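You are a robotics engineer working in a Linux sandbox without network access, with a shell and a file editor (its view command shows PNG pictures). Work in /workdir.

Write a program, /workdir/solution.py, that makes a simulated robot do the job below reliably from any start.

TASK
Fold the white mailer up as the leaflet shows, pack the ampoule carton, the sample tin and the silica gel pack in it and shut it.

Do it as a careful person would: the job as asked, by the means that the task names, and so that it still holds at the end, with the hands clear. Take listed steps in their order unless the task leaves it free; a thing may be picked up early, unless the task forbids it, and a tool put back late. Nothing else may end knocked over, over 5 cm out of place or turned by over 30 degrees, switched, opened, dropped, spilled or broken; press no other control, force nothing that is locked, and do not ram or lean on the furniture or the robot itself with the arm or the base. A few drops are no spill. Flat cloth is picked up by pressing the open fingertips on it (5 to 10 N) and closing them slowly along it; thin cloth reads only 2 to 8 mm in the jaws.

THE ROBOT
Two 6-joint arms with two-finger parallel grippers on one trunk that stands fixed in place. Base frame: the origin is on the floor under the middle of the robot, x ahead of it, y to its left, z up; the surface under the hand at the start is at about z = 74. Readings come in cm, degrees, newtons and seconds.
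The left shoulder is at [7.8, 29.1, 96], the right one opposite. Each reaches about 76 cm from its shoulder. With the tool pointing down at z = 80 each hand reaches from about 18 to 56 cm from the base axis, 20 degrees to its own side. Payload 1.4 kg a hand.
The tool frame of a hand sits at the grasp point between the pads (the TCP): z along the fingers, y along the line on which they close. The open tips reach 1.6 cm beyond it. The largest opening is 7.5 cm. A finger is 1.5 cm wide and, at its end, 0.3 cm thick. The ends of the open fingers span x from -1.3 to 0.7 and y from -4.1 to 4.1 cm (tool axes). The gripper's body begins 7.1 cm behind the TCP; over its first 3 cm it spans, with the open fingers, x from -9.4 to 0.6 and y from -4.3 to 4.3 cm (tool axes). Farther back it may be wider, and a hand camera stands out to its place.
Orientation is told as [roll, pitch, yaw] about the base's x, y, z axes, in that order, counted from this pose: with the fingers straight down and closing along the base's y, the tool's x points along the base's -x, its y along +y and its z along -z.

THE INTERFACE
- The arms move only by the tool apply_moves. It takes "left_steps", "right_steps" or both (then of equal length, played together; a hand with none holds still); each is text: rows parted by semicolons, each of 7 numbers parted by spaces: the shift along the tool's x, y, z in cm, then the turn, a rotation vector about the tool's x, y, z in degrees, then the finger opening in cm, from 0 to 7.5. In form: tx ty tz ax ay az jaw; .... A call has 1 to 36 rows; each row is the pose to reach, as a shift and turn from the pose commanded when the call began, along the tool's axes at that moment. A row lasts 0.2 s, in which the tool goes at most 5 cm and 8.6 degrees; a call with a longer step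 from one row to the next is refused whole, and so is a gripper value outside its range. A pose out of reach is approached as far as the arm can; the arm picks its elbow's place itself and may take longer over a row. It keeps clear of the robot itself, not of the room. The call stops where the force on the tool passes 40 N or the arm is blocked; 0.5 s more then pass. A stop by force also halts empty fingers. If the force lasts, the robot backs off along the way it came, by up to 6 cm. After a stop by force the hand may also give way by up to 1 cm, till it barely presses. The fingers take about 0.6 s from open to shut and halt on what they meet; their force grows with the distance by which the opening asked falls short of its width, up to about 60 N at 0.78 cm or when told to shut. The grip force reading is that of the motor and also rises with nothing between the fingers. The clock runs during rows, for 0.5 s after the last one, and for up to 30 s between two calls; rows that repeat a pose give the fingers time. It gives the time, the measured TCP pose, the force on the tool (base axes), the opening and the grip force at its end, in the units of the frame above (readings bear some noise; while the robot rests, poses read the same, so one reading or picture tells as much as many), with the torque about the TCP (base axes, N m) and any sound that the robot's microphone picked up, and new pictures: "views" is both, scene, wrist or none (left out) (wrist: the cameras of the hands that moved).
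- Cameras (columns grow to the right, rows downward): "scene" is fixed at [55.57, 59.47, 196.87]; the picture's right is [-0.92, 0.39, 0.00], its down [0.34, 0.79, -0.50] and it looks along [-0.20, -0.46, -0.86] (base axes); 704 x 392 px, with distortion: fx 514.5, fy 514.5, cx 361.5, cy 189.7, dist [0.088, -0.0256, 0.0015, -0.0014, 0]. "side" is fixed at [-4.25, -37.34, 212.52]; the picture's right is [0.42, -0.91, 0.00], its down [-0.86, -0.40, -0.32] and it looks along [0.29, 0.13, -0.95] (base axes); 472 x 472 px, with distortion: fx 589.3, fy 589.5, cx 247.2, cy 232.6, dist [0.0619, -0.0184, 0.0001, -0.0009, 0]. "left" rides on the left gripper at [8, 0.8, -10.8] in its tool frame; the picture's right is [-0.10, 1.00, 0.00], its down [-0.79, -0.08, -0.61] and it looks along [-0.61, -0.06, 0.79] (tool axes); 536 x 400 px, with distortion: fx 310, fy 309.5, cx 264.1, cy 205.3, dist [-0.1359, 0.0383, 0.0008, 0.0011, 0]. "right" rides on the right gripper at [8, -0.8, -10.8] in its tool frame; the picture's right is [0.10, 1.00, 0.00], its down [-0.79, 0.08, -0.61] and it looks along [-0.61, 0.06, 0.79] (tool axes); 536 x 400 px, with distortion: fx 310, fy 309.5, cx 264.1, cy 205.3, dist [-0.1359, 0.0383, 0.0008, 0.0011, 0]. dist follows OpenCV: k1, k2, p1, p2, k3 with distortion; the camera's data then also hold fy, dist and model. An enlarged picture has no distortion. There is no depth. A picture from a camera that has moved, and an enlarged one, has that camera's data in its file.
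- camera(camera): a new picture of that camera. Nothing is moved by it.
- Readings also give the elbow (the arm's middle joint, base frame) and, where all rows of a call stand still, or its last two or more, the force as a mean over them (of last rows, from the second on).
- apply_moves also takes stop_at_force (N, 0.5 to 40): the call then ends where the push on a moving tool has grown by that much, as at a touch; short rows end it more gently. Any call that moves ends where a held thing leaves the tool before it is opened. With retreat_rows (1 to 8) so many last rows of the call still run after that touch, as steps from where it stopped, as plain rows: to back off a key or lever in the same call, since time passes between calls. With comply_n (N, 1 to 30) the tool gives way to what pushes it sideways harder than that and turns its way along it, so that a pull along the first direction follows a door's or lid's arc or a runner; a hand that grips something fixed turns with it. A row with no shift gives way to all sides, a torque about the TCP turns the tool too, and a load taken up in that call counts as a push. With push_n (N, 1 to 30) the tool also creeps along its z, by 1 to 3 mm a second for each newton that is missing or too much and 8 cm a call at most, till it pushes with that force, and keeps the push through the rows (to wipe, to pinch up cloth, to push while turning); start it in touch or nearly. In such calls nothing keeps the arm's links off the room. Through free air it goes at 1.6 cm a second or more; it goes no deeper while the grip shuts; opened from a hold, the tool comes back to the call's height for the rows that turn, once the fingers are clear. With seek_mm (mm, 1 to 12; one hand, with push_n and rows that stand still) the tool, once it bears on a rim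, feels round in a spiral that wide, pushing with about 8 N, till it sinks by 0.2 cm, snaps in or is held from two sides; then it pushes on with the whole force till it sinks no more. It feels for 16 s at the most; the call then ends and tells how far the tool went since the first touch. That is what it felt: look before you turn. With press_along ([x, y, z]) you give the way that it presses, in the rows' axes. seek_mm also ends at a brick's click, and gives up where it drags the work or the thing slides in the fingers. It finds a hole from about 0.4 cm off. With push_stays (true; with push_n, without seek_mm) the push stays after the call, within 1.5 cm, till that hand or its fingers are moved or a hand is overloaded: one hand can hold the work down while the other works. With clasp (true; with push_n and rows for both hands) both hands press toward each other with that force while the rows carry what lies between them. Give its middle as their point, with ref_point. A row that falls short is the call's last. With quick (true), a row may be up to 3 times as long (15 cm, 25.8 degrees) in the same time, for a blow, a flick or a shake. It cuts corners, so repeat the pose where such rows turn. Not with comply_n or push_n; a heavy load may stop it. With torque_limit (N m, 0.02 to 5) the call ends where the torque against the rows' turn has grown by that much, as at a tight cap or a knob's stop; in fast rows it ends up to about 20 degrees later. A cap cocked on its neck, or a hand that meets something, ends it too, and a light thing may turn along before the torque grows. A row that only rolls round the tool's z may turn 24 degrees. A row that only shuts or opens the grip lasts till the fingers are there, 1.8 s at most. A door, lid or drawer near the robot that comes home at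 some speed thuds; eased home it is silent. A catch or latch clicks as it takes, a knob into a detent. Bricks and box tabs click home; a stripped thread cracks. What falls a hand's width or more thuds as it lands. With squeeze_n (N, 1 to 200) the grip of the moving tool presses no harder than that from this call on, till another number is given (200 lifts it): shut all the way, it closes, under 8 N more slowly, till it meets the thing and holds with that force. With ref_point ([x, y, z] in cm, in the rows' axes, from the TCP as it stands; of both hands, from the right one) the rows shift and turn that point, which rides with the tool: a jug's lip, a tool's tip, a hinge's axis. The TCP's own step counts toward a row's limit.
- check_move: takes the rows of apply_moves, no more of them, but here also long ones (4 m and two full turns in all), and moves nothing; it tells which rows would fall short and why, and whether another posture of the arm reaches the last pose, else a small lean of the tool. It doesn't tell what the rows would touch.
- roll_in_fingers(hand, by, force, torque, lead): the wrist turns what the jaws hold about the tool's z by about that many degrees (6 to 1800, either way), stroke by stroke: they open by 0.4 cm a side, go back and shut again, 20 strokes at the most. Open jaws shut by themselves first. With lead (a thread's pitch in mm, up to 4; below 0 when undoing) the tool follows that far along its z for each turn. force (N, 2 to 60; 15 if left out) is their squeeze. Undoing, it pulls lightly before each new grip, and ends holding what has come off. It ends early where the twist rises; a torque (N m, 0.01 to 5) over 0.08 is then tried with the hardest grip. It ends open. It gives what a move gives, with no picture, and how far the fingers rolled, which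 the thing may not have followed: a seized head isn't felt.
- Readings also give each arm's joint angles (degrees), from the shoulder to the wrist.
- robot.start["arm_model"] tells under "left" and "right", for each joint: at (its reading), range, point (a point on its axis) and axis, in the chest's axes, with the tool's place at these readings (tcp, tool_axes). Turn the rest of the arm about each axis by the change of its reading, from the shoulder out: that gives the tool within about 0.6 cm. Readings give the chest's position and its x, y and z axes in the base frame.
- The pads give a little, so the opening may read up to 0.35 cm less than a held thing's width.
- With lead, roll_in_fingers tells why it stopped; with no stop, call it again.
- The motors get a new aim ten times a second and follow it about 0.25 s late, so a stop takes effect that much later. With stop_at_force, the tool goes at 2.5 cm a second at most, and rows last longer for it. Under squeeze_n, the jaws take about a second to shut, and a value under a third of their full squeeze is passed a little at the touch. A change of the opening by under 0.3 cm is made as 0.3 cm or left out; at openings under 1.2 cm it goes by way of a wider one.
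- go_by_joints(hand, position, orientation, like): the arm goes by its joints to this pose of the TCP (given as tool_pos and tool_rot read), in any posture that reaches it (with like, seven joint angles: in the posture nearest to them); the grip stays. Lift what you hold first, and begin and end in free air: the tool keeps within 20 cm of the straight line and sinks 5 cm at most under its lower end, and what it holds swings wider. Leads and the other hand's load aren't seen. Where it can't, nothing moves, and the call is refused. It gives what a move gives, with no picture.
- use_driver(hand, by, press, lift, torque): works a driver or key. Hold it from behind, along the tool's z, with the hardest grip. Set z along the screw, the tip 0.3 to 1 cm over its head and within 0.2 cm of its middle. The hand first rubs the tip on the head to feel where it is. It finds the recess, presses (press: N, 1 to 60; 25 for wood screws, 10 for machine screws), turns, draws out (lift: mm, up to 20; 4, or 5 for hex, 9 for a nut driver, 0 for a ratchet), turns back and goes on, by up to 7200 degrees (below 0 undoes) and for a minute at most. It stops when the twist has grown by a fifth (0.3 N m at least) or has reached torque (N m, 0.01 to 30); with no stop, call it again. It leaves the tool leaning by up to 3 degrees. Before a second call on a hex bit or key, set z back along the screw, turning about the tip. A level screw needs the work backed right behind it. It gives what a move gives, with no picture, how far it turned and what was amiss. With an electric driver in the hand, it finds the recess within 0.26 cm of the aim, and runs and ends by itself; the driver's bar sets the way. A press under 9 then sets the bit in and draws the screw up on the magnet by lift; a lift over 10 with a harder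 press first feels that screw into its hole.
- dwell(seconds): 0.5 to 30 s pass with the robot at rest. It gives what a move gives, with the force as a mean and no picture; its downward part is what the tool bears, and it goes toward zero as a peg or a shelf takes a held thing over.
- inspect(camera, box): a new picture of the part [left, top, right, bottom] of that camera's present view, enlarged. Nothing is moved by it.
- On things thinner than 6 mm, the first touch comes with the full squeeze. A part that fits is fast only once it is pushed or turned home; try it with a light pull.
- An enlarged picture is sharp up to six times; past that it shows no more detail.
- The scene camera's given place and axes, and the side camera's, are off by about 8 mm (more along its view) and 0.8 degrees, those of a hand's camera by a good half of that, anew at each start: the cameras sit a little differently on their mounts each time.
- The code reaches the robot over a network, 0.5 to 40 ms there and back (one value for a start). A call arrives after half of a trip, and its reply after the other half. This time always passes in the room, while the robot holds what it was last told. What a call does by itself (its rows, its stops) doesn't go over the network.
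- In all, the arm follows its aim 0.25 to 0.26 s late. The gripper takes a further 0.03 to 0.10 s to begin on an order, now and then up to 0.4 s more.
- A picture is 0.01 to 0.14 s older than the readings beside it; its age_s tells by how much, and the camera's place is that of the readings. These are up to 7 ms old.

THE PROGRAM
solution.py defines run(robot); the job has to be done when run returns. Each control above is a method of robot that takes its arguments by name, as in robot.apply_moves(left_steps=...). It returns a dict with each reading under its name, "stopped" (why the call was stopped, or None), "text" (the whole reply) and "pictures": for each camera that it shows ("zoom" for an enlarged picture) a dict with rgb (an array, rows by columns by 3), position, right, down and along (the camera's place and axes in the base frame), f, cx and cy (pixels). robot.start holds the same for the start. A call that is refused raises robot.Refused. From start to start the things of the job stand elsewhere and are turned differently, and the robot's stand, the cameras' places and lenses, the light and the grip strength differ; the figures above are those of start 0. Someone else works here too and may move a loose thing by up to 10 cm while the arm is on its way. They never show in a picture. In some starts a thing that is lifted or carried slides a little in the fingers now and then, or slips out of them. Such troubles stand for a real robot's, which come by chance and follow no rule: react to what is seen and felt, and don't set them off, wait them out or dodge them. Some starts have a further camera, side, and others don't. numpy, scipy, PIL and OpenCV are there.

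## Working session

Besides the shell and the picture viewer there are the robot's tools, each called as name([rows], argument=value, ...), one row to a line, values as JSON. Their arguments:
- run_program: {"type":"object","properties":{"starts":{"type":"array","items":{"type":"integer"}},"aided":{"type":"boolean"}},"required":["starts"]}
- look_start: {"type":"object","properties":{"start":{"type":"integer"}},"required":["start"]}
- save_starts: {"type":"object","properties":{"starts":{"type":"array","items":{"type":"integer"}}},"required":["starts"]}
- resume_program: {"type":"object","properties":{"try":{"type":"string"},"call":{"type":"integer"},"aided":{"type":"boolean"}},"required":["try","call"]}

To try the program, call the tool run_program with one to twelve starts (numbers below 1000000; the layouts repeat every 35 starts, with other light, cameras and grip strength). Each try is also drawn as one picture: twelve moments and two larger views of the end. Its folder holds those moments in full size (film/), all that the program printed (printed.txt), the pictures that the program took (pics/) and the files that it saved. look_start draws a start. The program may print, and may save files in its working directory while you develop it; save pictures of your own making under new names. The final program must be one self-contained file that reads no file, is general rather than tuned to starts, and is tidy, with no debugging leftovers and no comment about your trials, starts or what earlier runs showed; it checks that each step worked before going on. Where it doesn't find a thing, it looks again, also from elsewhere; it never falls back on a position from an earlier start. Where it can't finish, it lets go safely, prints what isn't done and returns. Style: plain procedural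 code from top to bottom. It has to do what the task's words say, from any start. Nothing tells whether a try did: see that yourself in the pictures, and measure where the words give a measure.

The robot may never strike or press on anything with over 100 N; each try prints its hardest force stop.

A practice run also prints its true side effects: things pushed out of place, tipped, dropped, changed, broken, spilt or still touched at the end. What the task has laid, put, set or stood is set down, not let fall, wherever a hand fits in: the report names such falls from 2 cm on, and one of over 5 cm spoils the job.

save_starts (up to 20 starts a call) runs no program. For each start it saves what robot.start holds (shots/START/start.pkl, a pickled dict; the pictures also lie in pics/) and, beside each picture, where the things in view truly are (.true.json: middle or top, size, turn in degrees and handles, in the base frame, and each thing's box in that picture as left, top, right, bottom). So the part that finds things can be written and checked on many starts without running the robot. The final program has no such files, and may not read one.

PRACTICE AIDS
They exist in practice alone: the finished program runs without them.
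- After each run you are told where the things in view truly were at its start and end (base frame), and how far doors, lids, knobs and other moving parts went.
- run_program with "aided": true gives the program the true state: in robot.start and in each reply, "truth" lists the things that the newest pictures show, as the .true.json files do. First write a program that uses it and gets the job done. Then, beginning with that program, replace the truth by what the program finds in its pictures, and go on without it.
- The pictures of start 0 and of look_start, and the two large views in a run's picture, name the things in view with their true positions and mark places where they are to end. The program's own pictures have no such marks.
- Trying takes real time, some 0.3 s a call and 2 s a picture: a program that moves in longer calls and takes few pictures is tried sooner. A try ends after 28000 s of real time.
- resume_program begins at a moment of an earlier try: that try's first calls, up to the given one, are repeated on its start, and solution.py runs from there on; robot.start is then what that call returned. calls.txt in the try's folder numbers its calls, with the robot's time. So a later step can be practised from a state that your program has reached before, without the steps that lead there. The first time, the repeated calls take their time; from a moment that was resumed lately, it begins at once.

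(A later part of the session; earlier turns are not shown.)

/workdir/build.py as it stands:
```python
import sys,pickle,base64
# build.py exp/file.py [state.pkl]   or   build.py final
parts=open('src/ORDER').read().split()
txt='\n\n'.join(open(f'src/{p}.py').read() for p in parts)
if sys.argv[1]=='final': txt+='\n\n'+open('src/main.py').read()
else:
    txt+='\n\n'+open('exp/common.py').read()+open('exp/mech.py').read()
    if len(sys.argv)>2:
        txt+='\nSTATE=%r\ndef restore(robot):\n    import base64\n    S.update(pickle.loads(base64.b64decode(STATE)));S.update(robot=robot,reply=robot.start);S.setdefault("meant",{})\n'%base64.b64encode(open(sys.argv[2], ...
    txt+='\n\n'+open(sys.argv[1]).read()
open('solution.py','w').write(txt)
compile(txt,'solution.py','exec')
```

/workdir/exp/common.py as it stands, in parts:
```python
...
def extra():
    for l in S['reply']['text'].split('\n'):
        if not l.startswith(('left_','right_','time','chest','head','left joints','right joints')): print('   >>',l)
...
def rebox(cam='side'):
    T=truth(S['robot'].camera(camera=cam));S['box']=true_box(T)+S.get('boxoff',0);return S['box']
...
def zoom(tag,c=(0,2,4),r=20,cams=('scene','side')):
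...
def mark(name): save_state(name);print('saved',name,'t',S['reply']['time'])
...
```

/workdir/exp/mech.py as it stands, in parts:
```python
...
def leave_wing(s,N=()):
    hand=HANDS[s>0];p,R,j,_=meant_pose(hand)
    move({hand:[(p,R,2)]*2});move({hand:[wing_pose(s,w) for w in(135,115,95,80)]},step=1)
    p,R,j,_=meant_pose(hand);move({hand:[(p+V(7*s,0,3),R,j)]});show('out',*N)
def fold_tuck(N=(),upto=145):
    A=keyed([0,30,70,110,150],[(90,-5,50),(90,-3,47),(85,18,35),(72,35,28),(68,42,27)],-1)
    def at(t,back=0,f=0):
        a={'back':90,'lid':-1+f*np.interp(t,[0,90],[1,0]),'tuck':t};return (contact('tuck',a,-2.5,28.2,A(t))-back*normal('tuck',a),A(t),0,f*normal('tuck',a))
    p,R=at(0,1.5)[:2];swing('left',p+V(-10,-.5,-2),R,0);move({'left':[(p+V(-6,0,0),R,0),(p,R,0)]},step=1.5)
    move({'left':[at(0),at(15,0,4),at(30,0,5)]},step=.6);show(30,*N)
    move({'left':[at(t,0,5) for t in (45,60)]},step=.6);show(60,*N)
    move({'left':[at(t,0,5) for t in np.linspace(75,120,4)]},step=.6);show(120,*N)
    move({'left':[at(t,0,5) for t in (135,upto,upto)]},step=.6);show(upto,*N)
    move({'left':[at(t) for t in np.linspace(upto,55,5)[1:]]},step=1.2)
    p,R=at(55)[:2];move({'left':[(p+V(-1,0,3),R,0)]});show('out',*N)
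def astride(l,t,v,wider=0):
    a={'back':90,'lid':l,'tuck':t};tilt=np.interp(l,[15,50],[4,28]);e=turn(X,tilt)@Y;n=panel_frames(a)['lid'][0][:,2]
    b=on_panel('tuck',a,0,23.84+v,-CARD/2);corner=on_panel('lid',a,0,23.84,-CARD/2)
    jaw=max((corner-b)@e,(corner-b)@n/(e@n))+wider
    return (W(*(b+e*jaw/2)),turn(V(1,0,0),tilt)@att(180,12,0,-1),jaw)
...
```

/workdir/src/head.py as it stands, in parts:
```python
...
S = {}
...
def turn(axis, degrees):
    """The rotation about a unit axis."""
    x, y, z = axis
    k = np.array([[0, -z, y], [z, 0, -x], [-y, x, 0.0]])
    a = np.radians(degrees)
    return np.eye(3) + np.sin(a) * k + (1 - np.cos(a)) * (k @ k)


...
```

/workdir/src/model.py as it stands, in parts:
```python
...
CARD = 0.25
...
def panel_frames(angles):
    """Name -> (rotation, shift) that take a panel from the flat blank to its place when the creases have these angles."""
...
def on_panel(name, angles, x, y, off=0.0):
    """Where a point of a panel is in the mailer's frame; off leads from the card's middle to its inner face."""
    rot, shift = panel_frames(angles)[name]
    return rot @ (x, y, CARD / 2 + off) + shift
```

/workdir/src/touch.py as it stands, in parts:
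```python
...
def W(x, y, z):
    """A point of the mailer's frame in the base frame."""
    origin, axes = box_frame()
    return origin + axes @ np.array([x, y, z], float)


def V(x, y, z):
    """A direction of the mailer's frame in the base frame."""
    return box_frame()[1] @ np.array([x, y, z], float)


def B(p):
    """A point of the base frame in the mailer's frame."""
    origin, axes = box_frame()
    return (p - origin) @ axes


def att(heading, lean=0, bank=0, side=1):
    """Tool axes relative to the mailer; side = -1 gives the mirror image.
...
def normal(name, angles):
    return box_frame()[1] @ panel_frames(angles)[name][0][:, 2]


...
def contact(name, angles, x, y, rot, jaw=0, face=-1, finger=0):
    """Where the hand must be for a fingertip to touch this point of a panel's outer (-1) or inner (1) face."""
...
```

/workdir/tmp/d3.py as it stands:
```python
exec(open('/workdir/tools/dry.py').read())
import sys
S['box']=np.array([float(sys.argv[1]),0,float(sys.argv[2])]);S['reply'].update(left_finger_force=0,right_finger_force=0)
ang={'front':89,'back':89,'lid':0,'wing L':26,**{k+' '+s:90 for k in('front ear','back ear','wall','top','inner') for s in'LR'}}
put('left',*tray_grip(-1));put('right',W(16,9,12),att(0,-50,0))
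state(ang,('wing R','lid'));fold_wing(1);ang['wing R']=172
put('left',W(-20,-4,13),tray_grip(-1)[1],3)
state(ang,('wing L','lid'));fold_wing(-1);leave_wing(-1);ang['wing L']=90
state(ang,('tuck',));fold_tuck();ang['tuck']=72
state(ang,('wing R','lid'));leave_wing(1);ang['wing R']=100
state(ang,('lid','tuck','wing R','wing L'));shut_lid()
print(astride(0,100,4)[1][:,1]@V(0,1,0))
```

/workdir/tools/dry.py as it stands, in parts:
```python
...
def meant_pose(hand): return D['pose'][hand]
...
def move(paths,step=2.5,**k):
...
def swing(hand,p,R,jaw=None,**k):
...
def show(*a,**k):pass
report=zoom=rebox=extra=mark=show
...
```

resume_program(try="runs/082_start5", call=308, aided=true)

```text
start 5: the program ran to its end; ended at 575 s after 33 calls; force stops 0; side effects: sp box lid is still touched; picture: runs/083_start5/film.png
truly, at the start (base frame, cm): white mailer middle [35.9, -1.4, 74.1], turned -77.0 degrees; ampoule carton middle [27.2, 26.9, 74.8], turned 8.0 degrees; white mailer inside top [36.3, -1.3, 74.3], turned -77.0 degrees; sample tin middle [35.2, 38.1, 74.8], turned -43.0 degrees; silica gel pack middle [27.6, -31.3, 74.8], turned 17.0 degrees; white mailer left inner wall middle [31.5, 17.9, 74.1], turned to 0.0 degrees (shut 90.0, open 0.0); white mailer left wall top middle [32.3, 14.4, 74.1], turned to 0.0 degrees (shut 90.0, open 0.0); white mailer front wall middle [27.0, -3.4, 74.1], turned to 0.0 degrees (shut 90.0, open 0.0); white mailer left back ear middle [42.1, 12.0, 74.1], turned to 0.0 degrees (shut 90.0, open 0.0); white mailer right front ear middle [29.7, -14.7, 74.1], turned to -0.0 degrees (shut 90.0, open 0.0); white mailer left outer wall middle [33.1, 10.9, 74.1], turned to -0.0 degrees (shut 90.0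, open 0.0); white mailer left front ear middle [24.5, 8.0, 74.1], turned to -0.0 degrees (shut 90.0, open 0.0); white mailer right outer wall middle [38.7, -13.6, 74.1], turned to -0.0 degrees (shut 90.0, open 0.0); white mailer left lid wing middle [51.3, 13.0, 74.1], turned to 0.0 degrees (shut 90.0, open 0.0); white mailer right wall top middle [39.5, -17.1, 74.1], turned to 0.0 degrees (shut 90.0, open 0.0); white mailer back wall middle [44.8, 0.7, 74.1], turned to -0.0 degrees (shut 90.0, open 0.0)
truly, at the end (base frame, cm): white mailer middle [32.7, 1.9, 74.1], turned -82.0 degrees; ampoule carton middle [27.2, 26.9, 74.8], turned 8.0 degrees; sample tin middle [35.2, 38.1, 74.8], turned -43.0 degrees; silica gel pack middle [27.6, -31.3, 74.8], turned 17.0 degrees; white mailer tuck flap middle [25.6, 0.9, 86.8], turned to -3.8 degrees (shut 90.0, open 0.0); white mailer lid middle [33.3, 2.0, 83.1], turned to 64.0 degrees (shut 90.0, open 0.0); white mailer front wall middle [26.9, 1.1, 77.4], turned to 90.5 degrees (shut 90.0, open 0.0); white mailer left lid wing middle [31.1, 9.9, 80.9], turned to 90.5 degrees (shut 90.0, open 0.0); white mailer right lid wing middle [33.3, -5.7, 80.9], turned to 103.2 degrees (shut 90.0, open 0.0); white mailer left wall top middle [31.5, 10.8, 80.7], turned to 82.5 degrees (shut 90.0, open 0.0); white mailer right wall top middle [34.0, -7.0, 80.7], turned to 79.2 degrees (shut 90.0, open 0.0); white mailer left inner wall middle [31.5, 10.5, 77.5], turned to 96.8 degrees (shut 90.0, open 0.0); white mailer right inner wall middle [33.9, -6.6, 77.6], turned to 100.0 degrees (shut 90.0, open 0.0); white mailer left outer wall middle [31.4, 11.2, 77.4], turned to 89.6 degrees (shut 90.0, open 0.0); white mailer back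 wall middle [38.5, 2.7, 77.4], turned to 91.2 degrees (shut 90.0, open 0.0); white mailer right outer wall middle [34.0, -7.3, 77.4], turned to 89.7 degrees (shut 90.0, open 0.0)
truly, parts that move: white mailer left inner wall turns from 90 (shut) to 0 (open) degrees: 0 at the start, 0 to 97.5 on the way, 96.8 at the end; white mailer left wall top turns from 90 (shut) to 0 (open) degrees: 0 at the start, 0 to 82.5 on the way, 82.5 at the end; white mailer front wall turns from 90 (shut) to 0 (open) degrees: 0 at the start, 0 to 91.2 on the way, 90.5 at the end; white mailer left back ear turns from 90 (shut) to 0 (open) degrees: 0 at the start, 0 to 0 on the way, 0 at the end; white mailer right front ear turns from 90 (shut) to 0 (open) degrees: -0 at the start, -0 to -0 on the way, -0 at the end; white mailer left outer wall turns from 90 (shut) to 0 (open) degrees: -0 at the start, -0 to 89.6 on the way, 89.6 at the end; white mailer left front ear turns from 90 (shut) to 0 (open) degrees: -0 at the start, -0 to 89.5 on the way, 89.5 at the end; white mailer right outer wall turns from 90 (shut) to 0 (open) degrees: -0 at the start, -0 to 89.7 on the way, 89.7 at the end
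33.5 1.2 -84.0 
   60 l [-2.3  3.5 21.1] [-2  6  5] r [ 4.7  5.  10.9] [ 2 -3  2] 4 20 172 91 91 91 | 33.5 1.1 -84.0 
   120 l [-1.8  4.4 18.4] [-3  1 10] r [ 4.7  5.1 10.9] [ 0 -2  1] 4 58 172 91 91 91 | 33.5 1.1 -84.0 1
   145 l [-1.6  6.  17.9] [-5 -2 15] r [ 4.7  5.5 10.9] [-1  1  0] 4 68 172 91 91 91 | 33.6 1.1 -85.0 3
   out l [-3.5  3.  24. ] [ 1  0 -1] r [ 4.7  5.2 10.9] [ 0 -1  0] 0 32 172 91 91 91 | 33.6 1.4 -86.0 
   out l [-3.5  3.1 24.1] [0 0 0] r [16.3  5.1 15. ] [-1 -2  0] -4 32 104 91 - 91 | 34.3 1.7 -85.0 
# tuck t 553.7 [34.3, 1.7, 74.1] -85.0 0 {'tuck flap': 32, 'right lid wing': 104, 'left lid wing': 91, 'lid': -4, 'right wall top': 79, 'right back ear': 90, 'right outer wall': 90, 'right inner wall': 100, 'left wall top': 82, 'back wall': 91, 'left inner wall': 97}
[0.   1.   2.52]
saved s17 t 553.7
   on w5.67 f1 l [ 0.1  5.1 17.9] [1 3 4] r [17.5  4.3 15. ] [ 0 -1  0] -3 31 103 90 - 91 | 35.6 1.9 -90.0 
   (22, 112) w3.97 f0 l [ 0.   1.  15.1] [1 2 5] r [17.5  4.3 15. ] [ 0 -1  0] 8 32 103 90 90 91 | 32.4 1.6 -88.0 
   (48, 112) w3.69 f5 l [-0.1 -1.7 12.4] [2 0 5] r [17.5  4.3 15. ] [-1 -1  1] 32 34 103 90 90 91 | 32.5 1.4 -86.0 1
   (62, 112) w3.78 f10 l [ 0.2 -1.7 11.1] [ 0 -2 11] r [17.5  4.3 15. ] [-1 -1  1] 47 27 103 90 90 91 | 32.7 1.4 -85.0 6
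   (68, 108) w3.53 f8 l [ 0.3 -2.6 10. ] [ 2 -1  5] r [17.5  4.3 15. ] [ 0 -1  1] 56 -4 103 90 90 91 | 34.0 1.8 -83.0 
   open w6.01 f1 l [ 0.3 -4.6  9.3] [1 1 2] r [17.5  4.3 15. ] [0 0 0] 57 11 103 90 90 - | 32.9 1.9 -82.0 
   78 w6.04 f3 l [ 0.2 -5.4  7.8] [0 0 6] r [17.5  4.3 15. ] [-1 -1  0] 68 0 103 90 90 - | 32.8 1.9 -82.0 
   86 w6.01 f1 l [ 0.2 -5.7  6.5] [ 0 -1  5] r [17.5  4.3 15. ] [ 0 -1 -1] 79 -18 103 90 90 - | 32.8 1.9 -82.0 
   91 w6.04 f3 l [ 0.2 -5.9  5.5] [ 1 -1  6] r [17.5  4.3 15. ] [0 0 0] 86 -30 103 90 90 - | 32.8 1.9 -82.0 
   92 w6.04 f4 l [ 0.1 -5.9  5.2] [1 0 9] r [17.5  4.3 15. ] [0 0 0] 89 -33 103 90 90 - | 32.8 1.9 -82.0 
!! stopped in row 6 (left hand): the held thing left the tool; the commanded pose is now the measured one []
[('run', 682), ('run', 925), ('shut_lid', 912), ('move', 282), ('send', 249)] stopped
   end l [ 0.1 -5.2  8.6] [ 1  1 -1] r [17.5  4.3 15. ] [-1 -1  0] | 32.7 1.9 -82.0 
# end t 574.7 [32.7, 1.9, 74.1] -82.0 0 {'tuck flap': -4, 'lid': 64, 'front wall': 90, 'left lid wing': 90, 'right lid wing': 103, 'left wall top': 82, 'right wall top': 79, 'left front ear': 90, 'left inner wall': 97, 'right inner wall': 100, 'left outer wall': 90}
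```

```bash
cd /workdir && python3 - <<'E'
s=open('exp/mech.py').read()
s=s[:s.index('def fold_tuck')]
s+='''def astride(l,t,v,wider=0,f=0,lean=25):
    a={'back':90,'lid':l,'tuck':t};tilt=np.interp(l,[15,50],[0,28]);e=turn(X,tilt)@Y;n=panel_frames(a)['lid'][0][:,2]
    R=turn(V(1,0,0),tilt)@att(180,lean,0,-1);m=normal('tuck',a)
    b=B(contact('tuck',a,-1,23.84+v,R,1,finger=-1))-e/2;corner=on_panel('lid',a,0,23.84,-CARD/2)
    jaw=max(0,max((corner-b)@e,(corner-b)@n/(e@n))+wider)
    return (W(*(b+e*jaw/2)),R,jaw,f*m)
def fold_tuck(N=()):
    at=lambda t,f,w=0:astride(f*np.cos(np.radians(t))*.9,t,4.4,w,f,np.interp(t,[30,110],[45,25]))
    p,R,j,_=at(0,0);p=p+V(0,1.5,0);swing('left',p+V(-10,0,-1),R,0);move({'left':[(p+V(-6,0,1),R,0),(p,R,0)]},step=1.5)
    move({'left':[at(0,0),at(12,6),at(30,8)]},step=.6);show(30,*N)
    move({'left':[at(t,8) for t in (45,60)]},step=.6);show(60,*N)
    move({'left':[at(75,8,1),at(90,8,1.5)]},step=.6);show(90,*N)
    move({'left':[at(102,7,1.5),at(112,6,1.2)]},step=.6);show(112,*N)
    move({'left':[astride(0,114,4.2,0,0)]*2},step=.6);show('V',*N)
def shut_lid(N=()):
    hand='left'
    def say(tag):show('%s w%.2f f%.0f'%(tag,S['reply'][hand+'_width'],S['reply'][hand+'_finger_force']),*N);extra()
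    for L in([(10,114,4.2),(22,114,4)],[(35,114,4),(48,114,3.5)],[(55,114,3.5),(62,114,3.2)],[(68,108,2.6)]):
        move({hand:[astride(*k) for k in L]},step=.6);say(L[-1][:2])
    p,R,j,_=meant_pose(hand)
    def at(l,f=0):
        return (contact('lid',{'back':90,'lid':l},0,21.6,R,6,finger=1),R,6,-f*Z)
    move({hand:[at(68)]},step=.5);say('open')
    for l,f in((78,2),(86,4),(91,6),(92,10)):
        move({hand:[at(l,f)]},step=.4);say(l)
    S['strict']=False;move({hand:[at(85),at(70),(at(70)[0]+7*Z,R,6)]},step=1);show('shut',*N)
'''
open('exp/mech.py','w').write(s)
E
python3 tmp/d3.py 36 -90
cat > exp/l4.py <<'E'
@guarded
def run():
    N=('lid','tuck flap','right lid wing','left lid wing','front wall','back wall')
    p,R,j,_=meant_pose('right');move({'right':[(p,R,0)]*2});b=S['box'].copy();print(rebox()-b)
    fold_tuck(N);zoom('a',(0,3,8),18);leave_wing(1,N);T=report('tuck','side');mark('s17')
    shut_lid(N=N);report('shut','side');zoom('b',(0,3,8),18);mark('s18')
E
python3 build.py exp/l4.py runs/082_start5/s16.pkl
```

```text
fold_wing 875 r SWING 0.3(f1:wing R)@0.5 miss 0.0
fold_tuck 896 l /2 0:-0.2(f1:lid) 1:-0.2(f1:lid)
1.0
```

resume_program(try="runs/082_start5", call=308, aided=true)

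```text
start 5: the program ran to its end; ended at 572 s after 30 calls; force stops 0; side effects: none; picture: runs/084_start5/film.png
truly, at the start (base frame, cm): white mailer middle [35.9, -1.4, 74.1], turned -77.0 degrees; ampoule carton middle [27.2, 26.9, 74.8], turned 8.0 degrees; white mailer inside top [36.3, -1.3, 74.3], turned -77.0 degrees; sample tin middle [35.2, 38.1, 74.8], turned -43.0 degrees; silica gel pack middle [27.6, -31.3, 74.8], turned 17.0 degrees; white mailer left inner wall middle [31.5, 17.9, 74.1], turned to 0.0 degrees (shut 90.0, open 0.0); white mailer left wall top middle [32.3, 14.4, 74.1], turned to 0.0 degrees (shut 90.0, open 0.0); white mailer front wall middle [27.0, -3.4, 74.1], turned to 0.0 degrees (shut 90.0, open 0.0); white mailer left back ear middle [42.1, 12.0, 74.1], turned to 0.0 degrees (shut 90.0, open 0.0); white mailer right front ear middle [29.7, -14.7, 74.1], turned to -0.0 degrees (shut 90.0, open 0.0); white mailer left outer wall middle [33.1, 10.9, 74.1], turned to -0.0 degrees (shut 90.0, open 0.0); white mailer left front ear middle [24.5, 8.0, 74.1], turned to -0.0 degrees (shut 90.0, open 0.0); white mailer right outer wall middle [38.7, -13.6, 74.1], turned to -0.0 degrees (shut 90.0, open 0.0); white mailer left lid wing middle [51.3, 13.0, 74.1], turned to 0.0 degrees (shut 90.0, open 0.0); white mailer right wall top middle [39.5, -17.1, 74.1], turned to 0.0 degrees (shut 90.0, open 0.0); white mailer back wall middle [44.8, 0.7, 74.1], turned to -0.0 degrees (shut 90.0, open 0.0)
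truly, at the end (base frame, cm): white mailer middle [34.6, 1.0, 74.1], turned -85.0 degrees; ampoule carton middle [27.2, 26.9, 74.8], turned 8.0 degrees; sample tin middle [35.2, 38.1, 74.8], turned -43.0 degrees; silica gel pack middle [27.6, -31.3, 74.8], turned 17.0 degrees; white mailer tuck flap middle [28.9, 0.5, 87.0], turned to 59.8 degrees (shut 90.0, open 0.0); white mailer lid middle [36.0, 1.1, 84.3], turned to 49.2 degrees (shut 90.0, open 0.0); white mailer left lid wing middle [33.7, 9.1, 82.5], turned to 90.6 degrees (shut 90.0, open 0.0); white mailer right lid wing middle [35.0, -6.7, 82.5], turned to 103.2 degrees (shut 90.0, open 0.0); white mailer right wall top middle [35.3, -8.0, 80.7], turned to 79.4 degrees (shut 90.0, open 0.0); white mailer front wall middle [28.8, 0.5, 77.4], turned to 90.9 degrees (shut 90.0, open 0.0); white mailer left wall top middle [33.9, 10.0, 80.7], turned to 82.4 degrees (shut 90.0, open 0.0); white mailer right back ear middle [38.5, -7.7, 77.2], turned to 89.5 degrees (shut 90.0, open 0.0); white mailer right outer wall middle [35.4, -8.3, 77.4], turned to 89.7 degrees (shut 90.0, open 0.0); white mailer right inner wall middle [35.3, -7.6, 77.6], turned to 99.9 degrees (shut 90.0, open 0.0); white mailer left inner wall middle [33.9, 9.6, 77.5], turned to 96.9 degrees (shut 90.0, open 0.0); white mailer right front ear middle [32.1, -8.3, 77.2], turned to 89.5 degrees (shut 90.0, open 0.0)
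truly, parts that move: white mailer left inner wall turns from 90 (shut) to 0 (open) degrees: 0 at the start, 0 to 96.9 on the way, 96.9 at the end; white mailer left wall top turns from 90 (shut) to 0 (open) degrees: 0 at the start, 0 to 82.4 on the way, 82.4 at the end; white mailer front wall turns from 90 (shut) to 0 (open) degrees: 0 at the start, 0 to 91.2 on the way, 90.9 at the end; white mailer left back ear turns from 90 (shut) to 0 (open) degrees: 0 at the start, 0 to 0 on the way, 0 at the end; white mailer right front ear turns from 90 (shut) to 0 (open) degrees: -0 at the start, -0 to 89.5 on the way, 89.5 at the end; white mailer left outer wall turns from 90 (shut) to 0 (open) degrees: -0 at the start, -0 to 89.6 on the way, 89.6 at the end; white mailer left front ear turns from 90 (shut) to 0 (open) degrees: -0 at the start, -0 to 89.5 on the way, 89.5 at the end; white mailer right outer wall turns from 90 (shut) to 0 (open) degrees: -0 at the start, -0 to 89.7 on the way, 89.7 at the end
[-0.3   0.5  -0.04]
   30 l [-0.9  3.1 21.7] [0 5 4] r [ 5.3  5.3 10.7] [ 0 -4  0] 11 13 172 91 91 91 | 33.9 1.0 -82.0 
   60 l [-0.9  2.8 20.2] [-3  0  4] r [ 5.2  5.4 10.8] [ 0 -2  0] 8 49 172 91 91 91 | 33.8 1.1 -83.0 
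   90 l [-1.1  4.1 18.2] [0 0 5] r [ 5.2  5.5 10.9] [-2 -2  0] 4 88 172 91 - 91 | 33.7 1.3 -85.0 
   112 l [-1.1  4.8 16.8] [-1 -3  3] r [ 5.3  5.6 10.9] [-1  0  0] 2 112 172 91 - 91 | 33.8 1.3 -86.0 
   V l [-0.9  4.1 16.9] [2 3 4] r [ 5.3  5.7 10.9] [ 0 -1 -1] 1 113 172 91 - 91 | 34.0 1.4 -87.0 
   out l [-0.9  3.9 16.9] [0 1 2] r [16.3  5.1 15.1] [-1 -2  1] 5 107 104 91 - 91 | 34.8 1.4 -85.0 
# tuck t 556.3 [34.8, 1.4, 74.1] -85.0 0 {'tuck flap': 107, 'lid': 5, 'left lid wing': 91, 'right lid wing': 104, 'right wall top': 79, 'left wall top': 82, 'back wall': 91, 'right back ear': 90, 'right outer wall': 90, 'right inner wall': 100, 'left inner wall': 97}
saved s17 t 556.3
   (22, 114) w4.19 f2 l [-0.7  0.6 15. ] [1 2 4] r [16.3  5.1 15.1] [-1 -1  1] 26 103 103 91 90 91 | 34.8 1.4 -85.0 
   (48, 114) w3.72 f2 l [-0.6 -2.2 12.1] [1 1 2] r [16.3  5.1 15.1] [0 0 0] 48 104 103 91 90 91 | 34.8 1.4 -85.0 
   (62, 114) w3.69 f3 l [-0.6 -3.  10.1] [0 0 2] r [16.3  5.1 15.1] [0 0 1] 63 91 103 91 90 - | 35.3 1.4 -85.0 
   (68, 108) w3.44 f2 l [-0.6 -3.4  9.6] [1 0 3] r [16.3  5.1 15.1] [0 1 1] 67 86 103 91 90 - | 35.3 1.4 -85.0 
   open w5.98 f1 l [ 0.2 -4.8  9.2] [-2 -1  2] r [16.3  5.1 15.1] [0 0 0] 65 72 103 91 90 - | 34.9 0.8 -86.0 1
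   78 w5.98 f1 l [ 0.2 -5.5  7.6] [-1  1  3] r [16.3  5.1 15.1] [0 0 1] 75 62 103 91 90 - | 34.7 0.9 -86.0 
   86 w5.98 f1 l [ 0.  -6.   6.2] [0 2 2] r [16.3  5.1 15.1] [0 0 0] 84 62 103 91 90 - | 34.4 1.1 -86.0 
   91 w5.98 f1 l [ 0.1 -5.9  5.6] [-3 -3 11] r [16.3  5.1 15.1] [0 0 0] 87 49 103 91 91 - | 34.6 1.0 -85.0 
   92 w5.98 f1 l [ 0.  -5.9  5.5] [-3 -5 16] r [16.3  5.1 15.1] [ 0 -1  0] 87 46 103 91 91 - | 34.6 1.0 -85.0 
   shut l [ 0.1 -5.2 15.5] [ 1  0 -1] r [16.3  5.1 15.1] [0 0 0] 49 60 103 91 91 - | 34.6 1.0 -85.0 
# shut t 571.9 [34.6, 1.0, 74.1] -85.0 0 {'tuck flap': 60, 'lid': 49, 'left lid wing': 91, 'right lid wing': 103, 'right wall top': 79, 'front wall': 91, 'left wall top': 82, 'right back ear': 90, 'right outer wall': 90, 'right inner wall': 100, 'left front ear': 90}
saved s18 t 571.9
```

```bash
cd /workdir && python3 - <<'E'
s=open('exp/mech.py').read()
s=s.replace("tilt=np.interp(l,[15,50],[0,28])","tilt=np.interp(l,[12,55],[0,38])")
s=s.replace("move({'left':[astride(0,114,4.2,0,0)]*2},step=.6);show('V',*N)","move({'left':[astride(0,t,4.2,0,0) for t in(120,132,142,142)]},step=.6);show('V',*N)")
s=s.replace("for L in([(10,114,4.2),(22,114,4)],[(35,114,4),(48,114,3.5)],[(55,114,3.5),(62,114,3.2)],[(68,108,2.6)]):","for L in([(10,142,4.2),(22,142,4)],[(35,142,3.8),(48,142,3.6)],[(55,142,3.5),(62,142,3.4)],[(70,142,3.4)],[(71,120,3),(71,100,2.6)]):")
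s=s.replace("move({hand:[at(68)]},step=.5);say('open')","move({hand:[at(71)]},step=.5);say('open')")
open('exp/mech.py','w').write(s)
E
python3 tmp/d3.py 35 -90; python3 build.py exp/l4.py runs/082_start5/s16.pkl
```

```text
fold_wing 875 r SWING 0.3(f1:wing R)@0.5 miss 0.0
fold_tuck 896 l /4 0:-1.4(f1:lid) 1:-1.9(g1:lid) 2:-2.3(g1:lid) 3:-2.3(g1:lid)
shut_lid 907 l /1 0:0.1(shelf)
shut_lid 907 l /1 0:-2.2(shelf)
shut_lid 907 l /1 0:-2.2(shelf)
shut_lid 907 l /1 0:-2.9(shelf)
shut_lid 908 l /3 0:-2.2(shelf) 1:0.2(shelf)
1.0
```

resume_program(try="runs/082_start5", call=308, aided=true)

```text
start 5: the program ran to its end; ended at 557 s after 22 calls; force stops 0; side effects: sp box lid is still touched; sp box flap is still touched; picture: runs/085_start5/film.png
truly, at the start (base frame, cm): white mailer middle [35.9, -1.4, 74.1], turned -77.0 degrees; ampoule carton middle [27.2, 26.9, 74.8], turned 8.0 degrees; white mailer inside top [36.3, -1.3, 74.3], turned -77.0 degrees; sample tin middle [35.2, 38.1, 74.8], turned -43.0 degrees; silica gel pack middle [27.6, -31.3, 74.8], turned 17.0 degrees; white mailer left inner wall middle [31.5, 17.9, 74.1], turned to 0.0 degrees (shut 90.0, open 0.0); white mailer left wall top middle [32.3, 14.4, 74.1], turned to 0.0 degrees (shut 90.0, open 0.0); white mailer front wall middle [27.0, -3.4, 74.1], turned to 0.0 degrees (shut 90.0, open 0.0); white mailer left back ear middle [42.1, 12.0, 74.1], turned to 0.0 degrees (shut 90.0, open 0.0); white mailer right front ear middle [29.7, -14.7, 74.1], turned to -0.0 degrees (shut 90.0, open 0.0); white mailer left outer wall middle [33.1, 10.9, 74.1], turned to -0.0 degrees (shut 90.0, open 0.0); white mailer left front ear middle [24.5, 8.0, 74.1],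 turned to -0.0 degrees (shut 90.0, open 0.0); white mailer right outer wall middle [38.7, -13.6, 74.1], turned to -0.0 degrees (shut 90.0, open 0.0); white mailer left lid wing middle [51.3, 13.0, 74.1], turned to 0.0 degrees (shut 90.0, open 0.0); white mailer right wall top middle [39.5, -17.1, 74.1], turned to 0.0 degrees (shut 90.0, open 0.0); white mailer back wall middle [44.8, 0.7, 74.1], turned to -0.0 degrees (shut 90.0, open 0.0)
truly, at the end (base frame, cm): white mailer middle [33.9, 1.4, 74.1], turned -87.0 degrees; ampoule carton middle [27.2, 26.9, 74.8], turned 8.0 degrees; sample tin middle [35.2, 38.1, 74.8], turned -43.0 degrees; silica gel pack middle [27.6, -31.3, 74.8], turned 17.0 degrees; white mailer tuck flap middle [32.3, 1.3, 86.3], turned to 146.1 degrees (shut 90.0, open 0.0); white mailer lid middle [35.8, 1.5, 84.9], turned to 41.1 degrees (shut 90.0, open 0.0); white mailer left lid wing middle [33.5, 9.6, 83.3], turned to 90.7 degrees (shut 90.0, open 0.0); white mailer right lid wing middle [35.6, -4.4, 84.5], turned to 165.1 degrees (shut 90.0, open 0.0); white mailer left wall top middle [33.4, 10.4, 80.7], turned to 82.4 degrees (shut 90.0, open 0.0); white mailer front wall middle [28.0, 1.1, 77.4], turned to 90.5 degrees (shut 90.0, open 0.0); white mailer left inner wall middle [33.4, 10.0, 77.5], turned to 96.9 degrees (shut 90.0, open 0.0); white mailer back wall middle [39.7, 1.7, 77.4], turned to 91.2 degrees (shut 90.0, open 0.0); white mailer right wall top middle [34.3, -7.6, 80.7], turned to 79.3 degrees (shut 90.0, open 0.0); white mailer left outer wall middle [33.4, 10.8, 77.4], turned to 89.6 degrees (shut 90.0, open 0.0); white mailer right inner wall middle [34.3, -7.2, 77.6], turned to 99.9 degrees (shut 90.0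, open 0.0); white mailer right front ear middle [31.1, -7.8, 77.2], turned to 89.5 degrees (shut 90.0, open 0.0)
truly, parts that move: white mailer left inner wall turns from 90 (shut) to 0 (open) degrees: 0 at the start, 0 to 96.9 on the way, 96.9 at the end; white mailer left wall top turns from 90 (shut) to 0 (open) degrees: 0 at the start, 0 to 82.4 on the way, 82.4 at the end; white mailer front wall turns from 90 (shut) to 0 (open) degrees: 0 at the start, 0 to 90.6 on the way, 90.5 at the end; white mailer left back ear turns from 90 (shut) to 0 (open) degrees: 0 at the start, 0 to 89.5 on the way, 89.5 at the end; white mailer right front ear turns from 90 (shut) to 0 (open) degrees: -0 at the start, -0 to 89.5 on the way, 89.5 at the end; white mailer left outer wall turns from 90 (shut) to 0 (open) degrees: -0 at the start, -0 to 89.6 on the way, 89.6 at the end; white mailer left front ear turns from 90 (shut) to 0 (open) degrees: -0 at the start, -0 to 89.5 on the way, 89.5 at the end; white mailer right outer wall turns from 90 (shut) to 0 (open) degrees: -0 at the start, -0 to 89.7 on the way, 89.7 at the end
[-0.3   0.5  -0.04]
   30 l [-0.9  3.1 21.7] [1 6 3] r [ 5.3  5.3 10.7] [ 0 -4  0] 11 12 172 91 91 91 | 34.0 1.0 -82.0 
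   60 l [-0.9  2.9 20.3] [-2  1  4] r [ 5.2  5.4 10.8] [ 0 -3  1] 8 49 172 91 91 91 | 33.8 1.1 -83.0 
   90 l [-1.1  4.2 18.1] [-1  1  3] r [ 5.2  5.5 10.9] [-1 -1  0] 4 90 172 91 - 91 | 33.8 1.3 -85.0 
   112 l [-1.2  4.8 16.8] [-2 -1  4] r [ 5.2  5.6 10.9] [-2  0  0] 3 113 172 91 - 91 | 33.8 1.4 -86.0 1
   V l [-0.8  4.5 15.4] [0 0 5] r [ 5.2  5.7 10.9] [0 0 0] 0 139 172 91 - 91 | 34.0 1.5 -87.0 
   out l [-0.9  4.4 15.2] [ 0 -1  4] r [16.3  5.  15. ] [-1  0  0] 3 139 160 91 - 91 | 34.1 1.5 -87.0 
# tuck t 552.7 [34.1, 1.5, 74.2] -87.0 0 {'tuck flap': 139, 'lid': 3, 'left lid wing': 91, 'right lid wing': 160, 'left wall top': 82, 'back wall': 91, 'right wall top': 79, 'left back ear': 90, 'left inner wall': 97, 'right back ear': 90, 'right outer wall': 90}
saved s17 t 552.7
   (22, 142) w2.88 f3 l [-0.8  1.8 13.9] [2 3 2] r [16.3  5.  15. ] [-1 -2  1] 21 141 161 91 90 91 | 34.1 1.5 -87.0 
!! stopped in row 7 (left hand): the held thing left the tool; the commanded pose is now the measured one []
[('run', 682), ('run', 922), ('shut_lid', 902), ('move', 282), ('send', 249)] stopped
   end l [-0.7 -0.6 11.8] [1 1 2] r [16.3  5.  15. ] [0 0 0] | 33.9 1.4 -87.0 
# end t 556.5 [33.9, 1.4, 74.1] -87.0 0 {'tuck flap': 146, 'lid': 41, 'left lid wing': 91, 'right lid wing': 165, 'left wall top': 82, 'front wall': 90, 'left inner wall': 97, 'back wall': 91, 'right wall top': 79, 'left outer wall': 90, 'left front ear': 90}
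```

```bash
cd /workdir; grep " 556.3 s" runs/084_start5/calls.txt
cat > exp/l5.py <<'E'
@guarded
def run():
    N=('lid','tuck flap','right lid wing','left lid wing','front wall','back wall');hand='left';S['strict']=False;rebox()
    def say(tag):show('%s w%.2f f%.0f'%(tag,S['reply'][hand+'_width'],S['reply'][hand+'_finger_force']),*N);extra()
    move({hand:[astride(3,112,4.2)]},step=.5);move({hand:[astride(3,126,4.2)]*2},step=.5);say('sq')
    for L in([(10,126,4.2),(22,126,4)],[(35,126,3.8),(48,126,3.6)],[(55,126,3.5),(62,126,3.4)],[(69,126,3.2)],[(71,110,2.8),(71,100,2.6)]):
        move({hand:[astride(*k) for k in L]},step=.6);say(L[-1][:2])
    R=turn(V(1,0,0),25)@att(180,25,0,-1)
    def at(l,f=0):
        return (contact('lid',{'back':90,'lid':l},0,21.6,R,6,finger=1),R,6,-f*Z)
    move({hand:[at(71)]},step=.5);say('open')
    for l,f in((78,2),(86,4),(91,6),(92,10)):
        move({hand:[at(l,f)]},step=.4);say(l)
    move({hand:[at(85),at(70),(at(70)[0]+7*Z,R,6)]},step=1);show('shut',*N);S['robot'].dwell(seconds=5)
    report('shut','side');zoom('b',(0,3,8),18);mark('s18')
E
python3 build.py exp/l5.py runs/084_start5/s17.pkl
```

```text
324 556.3 s apply_moves
325 556.3 s camera
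```

resume_program(try="runs/084_start5", call=325, aided=true)

```text
start 5: the program ran to its end; ended at 580 s after 18 calls; force stops 0; side effects: none; picture: runs/086_start5/film.png
truly, at the start (base frame, cm): white mailer middle [35.9, -1.4, 74.1], turned -77.0 degrees; ampoule carton middle [27.2, 26.9, 74.8], turned 8.0 degrees; white mailer inside top [36.3, -1.3, 74.3], turned -77.0 degrees; sample tin middle [35.2, 38.1, 74.8], turned -43.0 degrees; silica gel pack middle [27.6, -31.3, 74.8], turned 17.0 degrees; white mailer left inner wall middle [31.5, 17.9, 74.1], turned to 0.0 degrees (shut 90.0, open 0.0); white mailer left wall top middle [32.3, 14.4, 74.1], turned to 0.0 degrees (shut 90.0, open 0.0); white mailer front wall middle [27.0, -3.4, 74.1], turned to 0.0 degrees (shut 90.0, open 0.0); white mailer left back ear middle [42.1, 12.0, 74.1], turned to 0.0 degrees (shut 90.0, open 0.0); white mailer right front ear middle [29.7, -14.7, 74.1], turned to -0.0 degrees (shut 90.0, open 0.0); white mailer left outer wall middle [33.1, 10.9, 74.1], turned to -0.0 degrees (shut 90.0, open 0.0); white mailer left front ear middle [24.5, 8.0, 74.1], turned to -0.0 degrees (shut 90.0, open 0.0); white mailer right outer wall middle [38.7, -13.6, 74.1], turned to -0.0 degrees (shut 90.0, open 0.0); white mailer left lid wing middle [51.3, 13.0, 74.1], turned to 0.0 degrees (shut 90.0, open 0.0); white mailer right wall top middle [39.5, -17.1, 74.1], turned to 0.0 degrees (shut 90.0, open 0.0); white mailer back wall middle [44.8, 0.7, 74.1], turned to -0.0 degrees (shut 90.0, open 0.0)
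truly, at the end (base frame, cm): white mailer middle [34.5, 2.0, 74.1], turned -82.0 degrees; ampoule carton middle [27.2, 26.9, 74.8], turned 8.0 degrees; sample tin middle [35.2, 38.1, 74.8], turned -43.0 degrees; silica gel pack middle [27.6, -31.3, 74.8], turned 17.0 degrees; white mailer lid middle [34.6, 2.0, 80.4], turned to 91.4 degrees (shut 90.0, open 0.0); white mailer right wall top middle [35.8, -6.9, 80.7], turned to 79.3 degrees (shut 90.0, open 0.0); white mailer front wall middle [28.6, 1.2, 77.4], turned to 89.2 degrees (shut 90.0, open 0.0); white mailer tuck flap middle [28.9, 1.2, 77.3], turned to 88.2 degrees (shut 90.0, open 0.0); white mailer left wall top middle [33.2, 11.0, 80.7], turned to 82.5 degrees (shut 90.0, open 0.0); white mailer right outer wall middle [35.8, -7.2, 77.4], turned to 89.7 degrees (shut 90.0, open 0.0); white mailer right back ear middle [39.0, -6.4, 77.2], turned to 89.5 degrees (shut 90.0, open 0.0); white mailer right inner wall middle [35.7, -6.5, 77.6], turned to 99.9 degrees (shut 90.0, open 0.0); white mailer left lid wing middle [33.5, 10.1, 78.0], turned to 90.6 degrees (shut 90.0, open 0.0); white mailer right lid wing middle [35.7, -5.5, 78.1], turned to 103.2 degrees (shut 90.0, open 0.0); white mailer right front ear middle [32.5, -7.4, 77.3], turned to 89.5 degrees (shut 90.0, open 0.0); white mailer left inner wall middle [33.3, 10.6, 77.5], turned to 96.9 degrees (shut 90.0, open 0.0)
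truly, parts that move: white mailer left inner wall turns from 90 (shut) to 0 (open) degrees: 0 at the start, 0 to 96.9 on the way, 96.9 at the end; white mailer left wall top turns from 90 (shut) to 0 (open) degrees: 0 at the start, 0 to 82.5 on the way, 82.5 at the end; white mailer front wall turns from 90 (shut) to 0 (open) degrees: 0 at the start, 0 to 90.6 on the way, 89.2 at the end; white mailer left back ear turns from 90 (shut) to 0 (open) degrees: 0 at the start, 0 to 0 on the way, 0 at the end; white mailer right front ear turns from 90 (shut) to 0 (open) degrees: -0 at the start, -0 to 89.5 on the way, 89.5 at the end; white mailer left outer wall turns from 90 (shut) to 0 (open) degrees: -0 at the start, -0 to 89.6 on the way, 89.6 at the end; white mailer left front ear turns from 90 (shut) to 0 (open) degrees: -0 at the start, -0 to 89.5 on the way, 89.5 at the end; white mailer right outer wall turns from 90 (shut) to 0 (open) degrees: -0 at the start, -0 to 89.7 on the way, 89.7 at the end
   sq w3.88 f1 l [-0.8  3.1 15.9] [ 0 -2  5] r [16.6  3.6 15.1] [ 0  0 -1] 11 115 104 91 - 91 | 34.8 1.4 -85.0 1
   (22, 126) w3.63 f2 l [-0.7  0.9 14.4] [1 1 2] r [16.6  3.6 15.1] [ 0 -1  0] 29 115 103 91 90 91 | 35.7 1.5 -86.0 
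   (48, 126) w3.32 f2 l [-0.7 -1.7 11.8] [1 0 1] r [16.6  3.6 15.1] [-1  0  0] 50 113 103 91 90 91 | 35.9 1.6 -86.0 
   (62, 126) w3.29 f2 l [-0.7 -2.5  9.9] [-1  0  2] r [16.6  3.6 15.1] [0 1 0] 63 106 103 91 90 - | 36.2 1.5 -86.0 
   (69, 126) w3.29 f0 l [-0.6 -2.6  9. ] [-1  0  2] r [16.6  3.6 15.1] [-1  0  0] 68 104 103 91 90 - | 36.4 1.5 -86.0 
   (71, 100) w3.25 f0 l [-0.6 -4.1  9.1] [1 2 0] r [16.6  3.6 15.1] [ 0  0 -1] 69 104 103 91 90 - | 35.1 1.6 -82.0 
   open w6.01 f0 l [ 0.2 -5.2  9. ] [0 0 1] r [16.6  3.6 15.1] [0 0 1] 67 104 103 91 90 - | 35.0 1.5 -82.0 
   78 w6.04 f1 l [ 0.3 -5.6  7.9] [-2  0  0] r [16.6  3.6 15.1] [0 0 0] 74 102 103 91 90 - | 35.0 1.5 -82.0 
   86 w6.04 f0 l [ 0.  -6.1  6.3] [-1  0  2] r [16.6  3.6 15.1] [-1  0  1] 84 95 103 91 90 - | 34.8 1.7 -82.0 
   91 w6.04 f1 l [-0.1 -6.3  5.4] [1 0 3] r [16.6  3.6 15.1] [ 0 -1  0] 90 90 103 91 89 - | 34.7 1.9 -82.0 
   92 w6.04 f1 l [-0.4 -6.4  5.1] [-3 -3  9] r [16.6  3.6 15.1] [ 0 -1 -1] 91 88 103 91 89 - | 34.5 2.0 -82.0 
   shut l [ 0.2 -5.5 15.7] [-1  0 -1] r [16.6  3.6 15.1] [0 0 0] 91 88 103 91 89 - | 34.5 2.0 -82.0 
# shut t 574.4 [34.5, 2.0, 74.1] -82.0 0 {'lid': 91, 'right wall top': 79, 'front wall': 89, 'tuck flap': 88, 'left wall top': 82, 'right outer wall': 90, 'right back ear': 90, 'right inner wall': 100, 'left lid wing': 91, 'right lid wing': 103, 'left front ear': 90}
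saved s18 t 574.4
```

View /workdir/runs/086_start5/z_b.png

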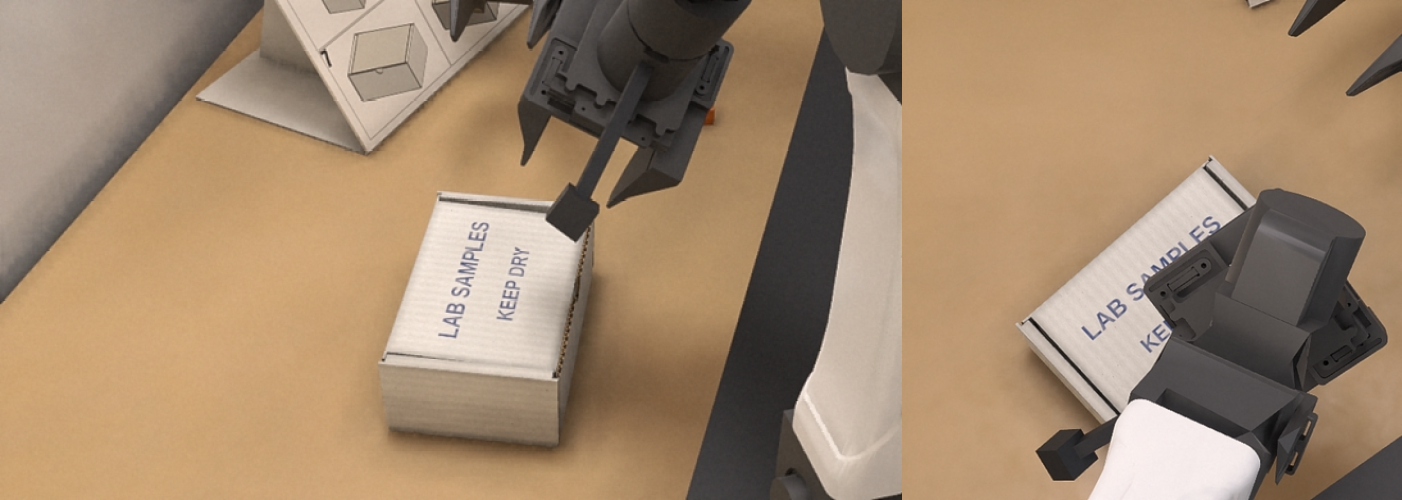

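```bash
cd /workdir; cp exp/mech.py exp/mech_086.py
for r in 024 039 057 059 061 063 064 067 078; do echo "== $r"; awk '/^(@guarded|def run)/{f=1} f' runs/${r}_start5/solution.py | cut -c1-230; done
```

```text
== 024
def run(robot):
    restore(robot)
    swing('left',[32,14,88],from_rpy([0,-12,-20]));swing('right',[32,-14,88],from_rpy([0,-12,20]))
    for g,N in(((40,0,-110),5),((40,0,-70),3),((37.5,0,-90),5),((37.5,0,-90),3),((37.5,0,-90),3)):
        rebox();drag(np.array(g,float),N)
    print(S['box']);save_state('s1')
== 039
def run(robot):
    restore(robot)
    S['boxoff']=np.array([.24,-.55,.19]);rebox()
    move({'left':[(W(-14,8,6),att(90,20,-12),3)],'right':[(W(8,12,6),att(118,35,0),0)]})
    hold3('right',1,17.5,att(118,35,0),N=22)
    N=('front wall','back wall','lid','left lid wing')
    rebox()
    lift2('left',(-13.88,19.2),V(1,0,0),5.67,att(90,20,-14),names=N,upto=70)
    p,R,j,_=meant_pose('left');move({'left':[(p+V(-5,0,0),R,j),(p+V(-7,0,2),R,j)]},step=1);T=report('free','side')
    if T['left lid wing']['now']<25:return
    H=att(183,24,-20)
    lift_off('right');move({'right':[(W(1,-8,5),H,0)]})
    hold3('right',1,-8,H,N=22);rebox()
    A=keyed([0,90,168],[(95,12,-56),(80,0,-50),(90,0,-35)])
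    move({'left':[(W(-17,18.5,5),A(0),0)]});move({'left':[(W(-13.5,18.5,.7),A(0),0),(W(-10,18.5,.7),A(0),0)]},step=1);show('under',*N)
    move({'left':[(W(-8.5,18.5,.7),A(0),0),(W(-6.6,18.5,1.2),A(0),0)]},step=.5);show('in',*N)
    at=lambda t:(against('lid',{'base':t},-6.6,18.5,A(t)),A(t),0)
    a0=6
    for a1 in(20,40,58):
        move({'left':[at(t) for t in np.linspace(a0,a1,5)[1:]]},step=1.2);a0=a1;show(a1,*N)
    zoom('a',(0,2,8))
    move({'left':[at(t) for t in np.linspace(a0,8,8)[1:]]+[(W(-6.6,18.5,1.2),A(0),0),(W(-10.5,18.5,.8),A(0),0)]},step=2);report('down','side')
    lift_off('right',(0,0,5));H=att(183,24,-28);move({'right':[(W(1,-1.5,5),H,0)]})
    hold3('right',1,-1.5,H,N=22);rebox()
    move({'left':[(W(-8.5,18.5,.7),A(0),0),(W(-6.6,18.5,1.2),A(0),0)]},step=.5);show('in',*N)
    at=lambda t:(against('lid',{'back':t},-6.6,18.5,A(t)),A(t),0)
    a0=10
    for a1 in(45,104):
        move({'left':[at(t) for t in np.linspace(a0,a1,7)[1:]]},step=1.2);a0=a1;show(a1,*N)
    move({'left':[at(t) for t in np.linspace(a0,42,8)[1:]]},step=2);report('down','side')
    H=att(90,10,45);lift_off('right',(0,0,4));move({'right':[(W(15,0,5),H,0)]})
    hold3('right',15,2,H,N=20);rebox();save_state('s2');print('time',S['reply']['time'])
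    a0=42
    for a1 in(70,95,120,140,155,168):
        move({'left':[at(t) for t in np.linspace(a0,a1,4)[1:]]},step=1.2);a0=a1;show(a1,*N)
    zoom('b')
    move({'left':[at(t) for t in np.linspace(a0,75,12)[1:]]},step=2);report('free','side')
    lift_off('right');save_state('s3');print('time',S['reply']['time'])
== 057
@guarded
def run():
    S['boxoff']=np.array([.24,-.55,.19]);rebox();walls_up();mark('s3');zoom('a',(0,0,3),18)
== 059
@guarded
def run():
    S['boxoff']=np.array([.24,-.55,.19]);rebox();lift_wing();crease_front();mark('s2');back_over();mark('s3');front_over();mark('s4');zoom('a',(0,0,3),18)
== 061
@guarded
def run():
    rebox()
    ang={'front':85,'back':87,'lid':-33,'wing L':28,'front ear L':-29,'front ear R':-29,'back ear L':-32,'back ear R':-43}
    swing('left',W(-20,-5,10),att(90,10,-30))
    fold_ear(-1,'back',ang,N=('back wall','left back ear'))
    fold_ear(-1,'front',ang,N=('front wall','left front ear'));report('ears','side')
    let_up('right',9);swing('right',W(20,0,10),att(60,0,20))
    hold('left',-4.5,-.5,att(0,25,0),16,above=9);rebox();mark('s5')
    fold_ear(1,'back',ang,N=('back wall','right back ear'))
    fold_ear(1,'front',ang,N=('front wall','right front ear'));report('ears','side');rebox();mark('s6');zoom('a',(0,0,3),18)
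== 063
@guarded
def run():
    N=('right outer wall','right wall top','right inner wall','right front ear','right back ear','front wall','back wall')
    nudge(1)
    swing('right',W(23,-2,9),att(90,10,14),3)
    start_side(1,N);rebox();mark('s7');roll_side(1,N);mark('s8')
== 064
@guarded
def run():
    N=('right outer wall','right wall top','right inner wall','right front ear','right back ear','front wall','back wall')
    rebox();swing('right',W(24,0,10),att(80,10,25),0);let_up('left',9)
    pinch_front(-1,84);rebox();mark('s8')
    roll_side(1,N);mark('s9')
== 067
@guarded
def run():
    N=('right outer wall','right wall top','right inner wall','right front ear','right back ear','front wall','back wall')
    rebox();swing('right',W(24,0,10),att(80,10,25),0);let_up('left',9)
    pinch_front(-1,84);rebox();mark('s8')
    raise_side(1,N);mark('s9')
    roll_side(1,N);mark('s10')
== 078
@guarded
def run():
    N=('left outer wall','left wall top','left inner wall','left front ear','left back ear','front wall','back wall')
    for h in HANDS:S['aim'][h]=read_pose(h);S['jaw'][h]=S['reply'][h+'_width']
    S['meant']={};rebox()
    swing('left',W(-22,0,12),att(90,10,-30),0);p,R,j,_=meant_pose('right');move({'right':[(p+8*Z,R,j)]},step=1.5)
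    pinch_front(1,87);rebox();mark('s12')
    raise_side(-1,N,0);mark('s13')
    roll_side(-1,N,False);mark('s14');report('done','side');zoom('done',(0,0,4),16)
```

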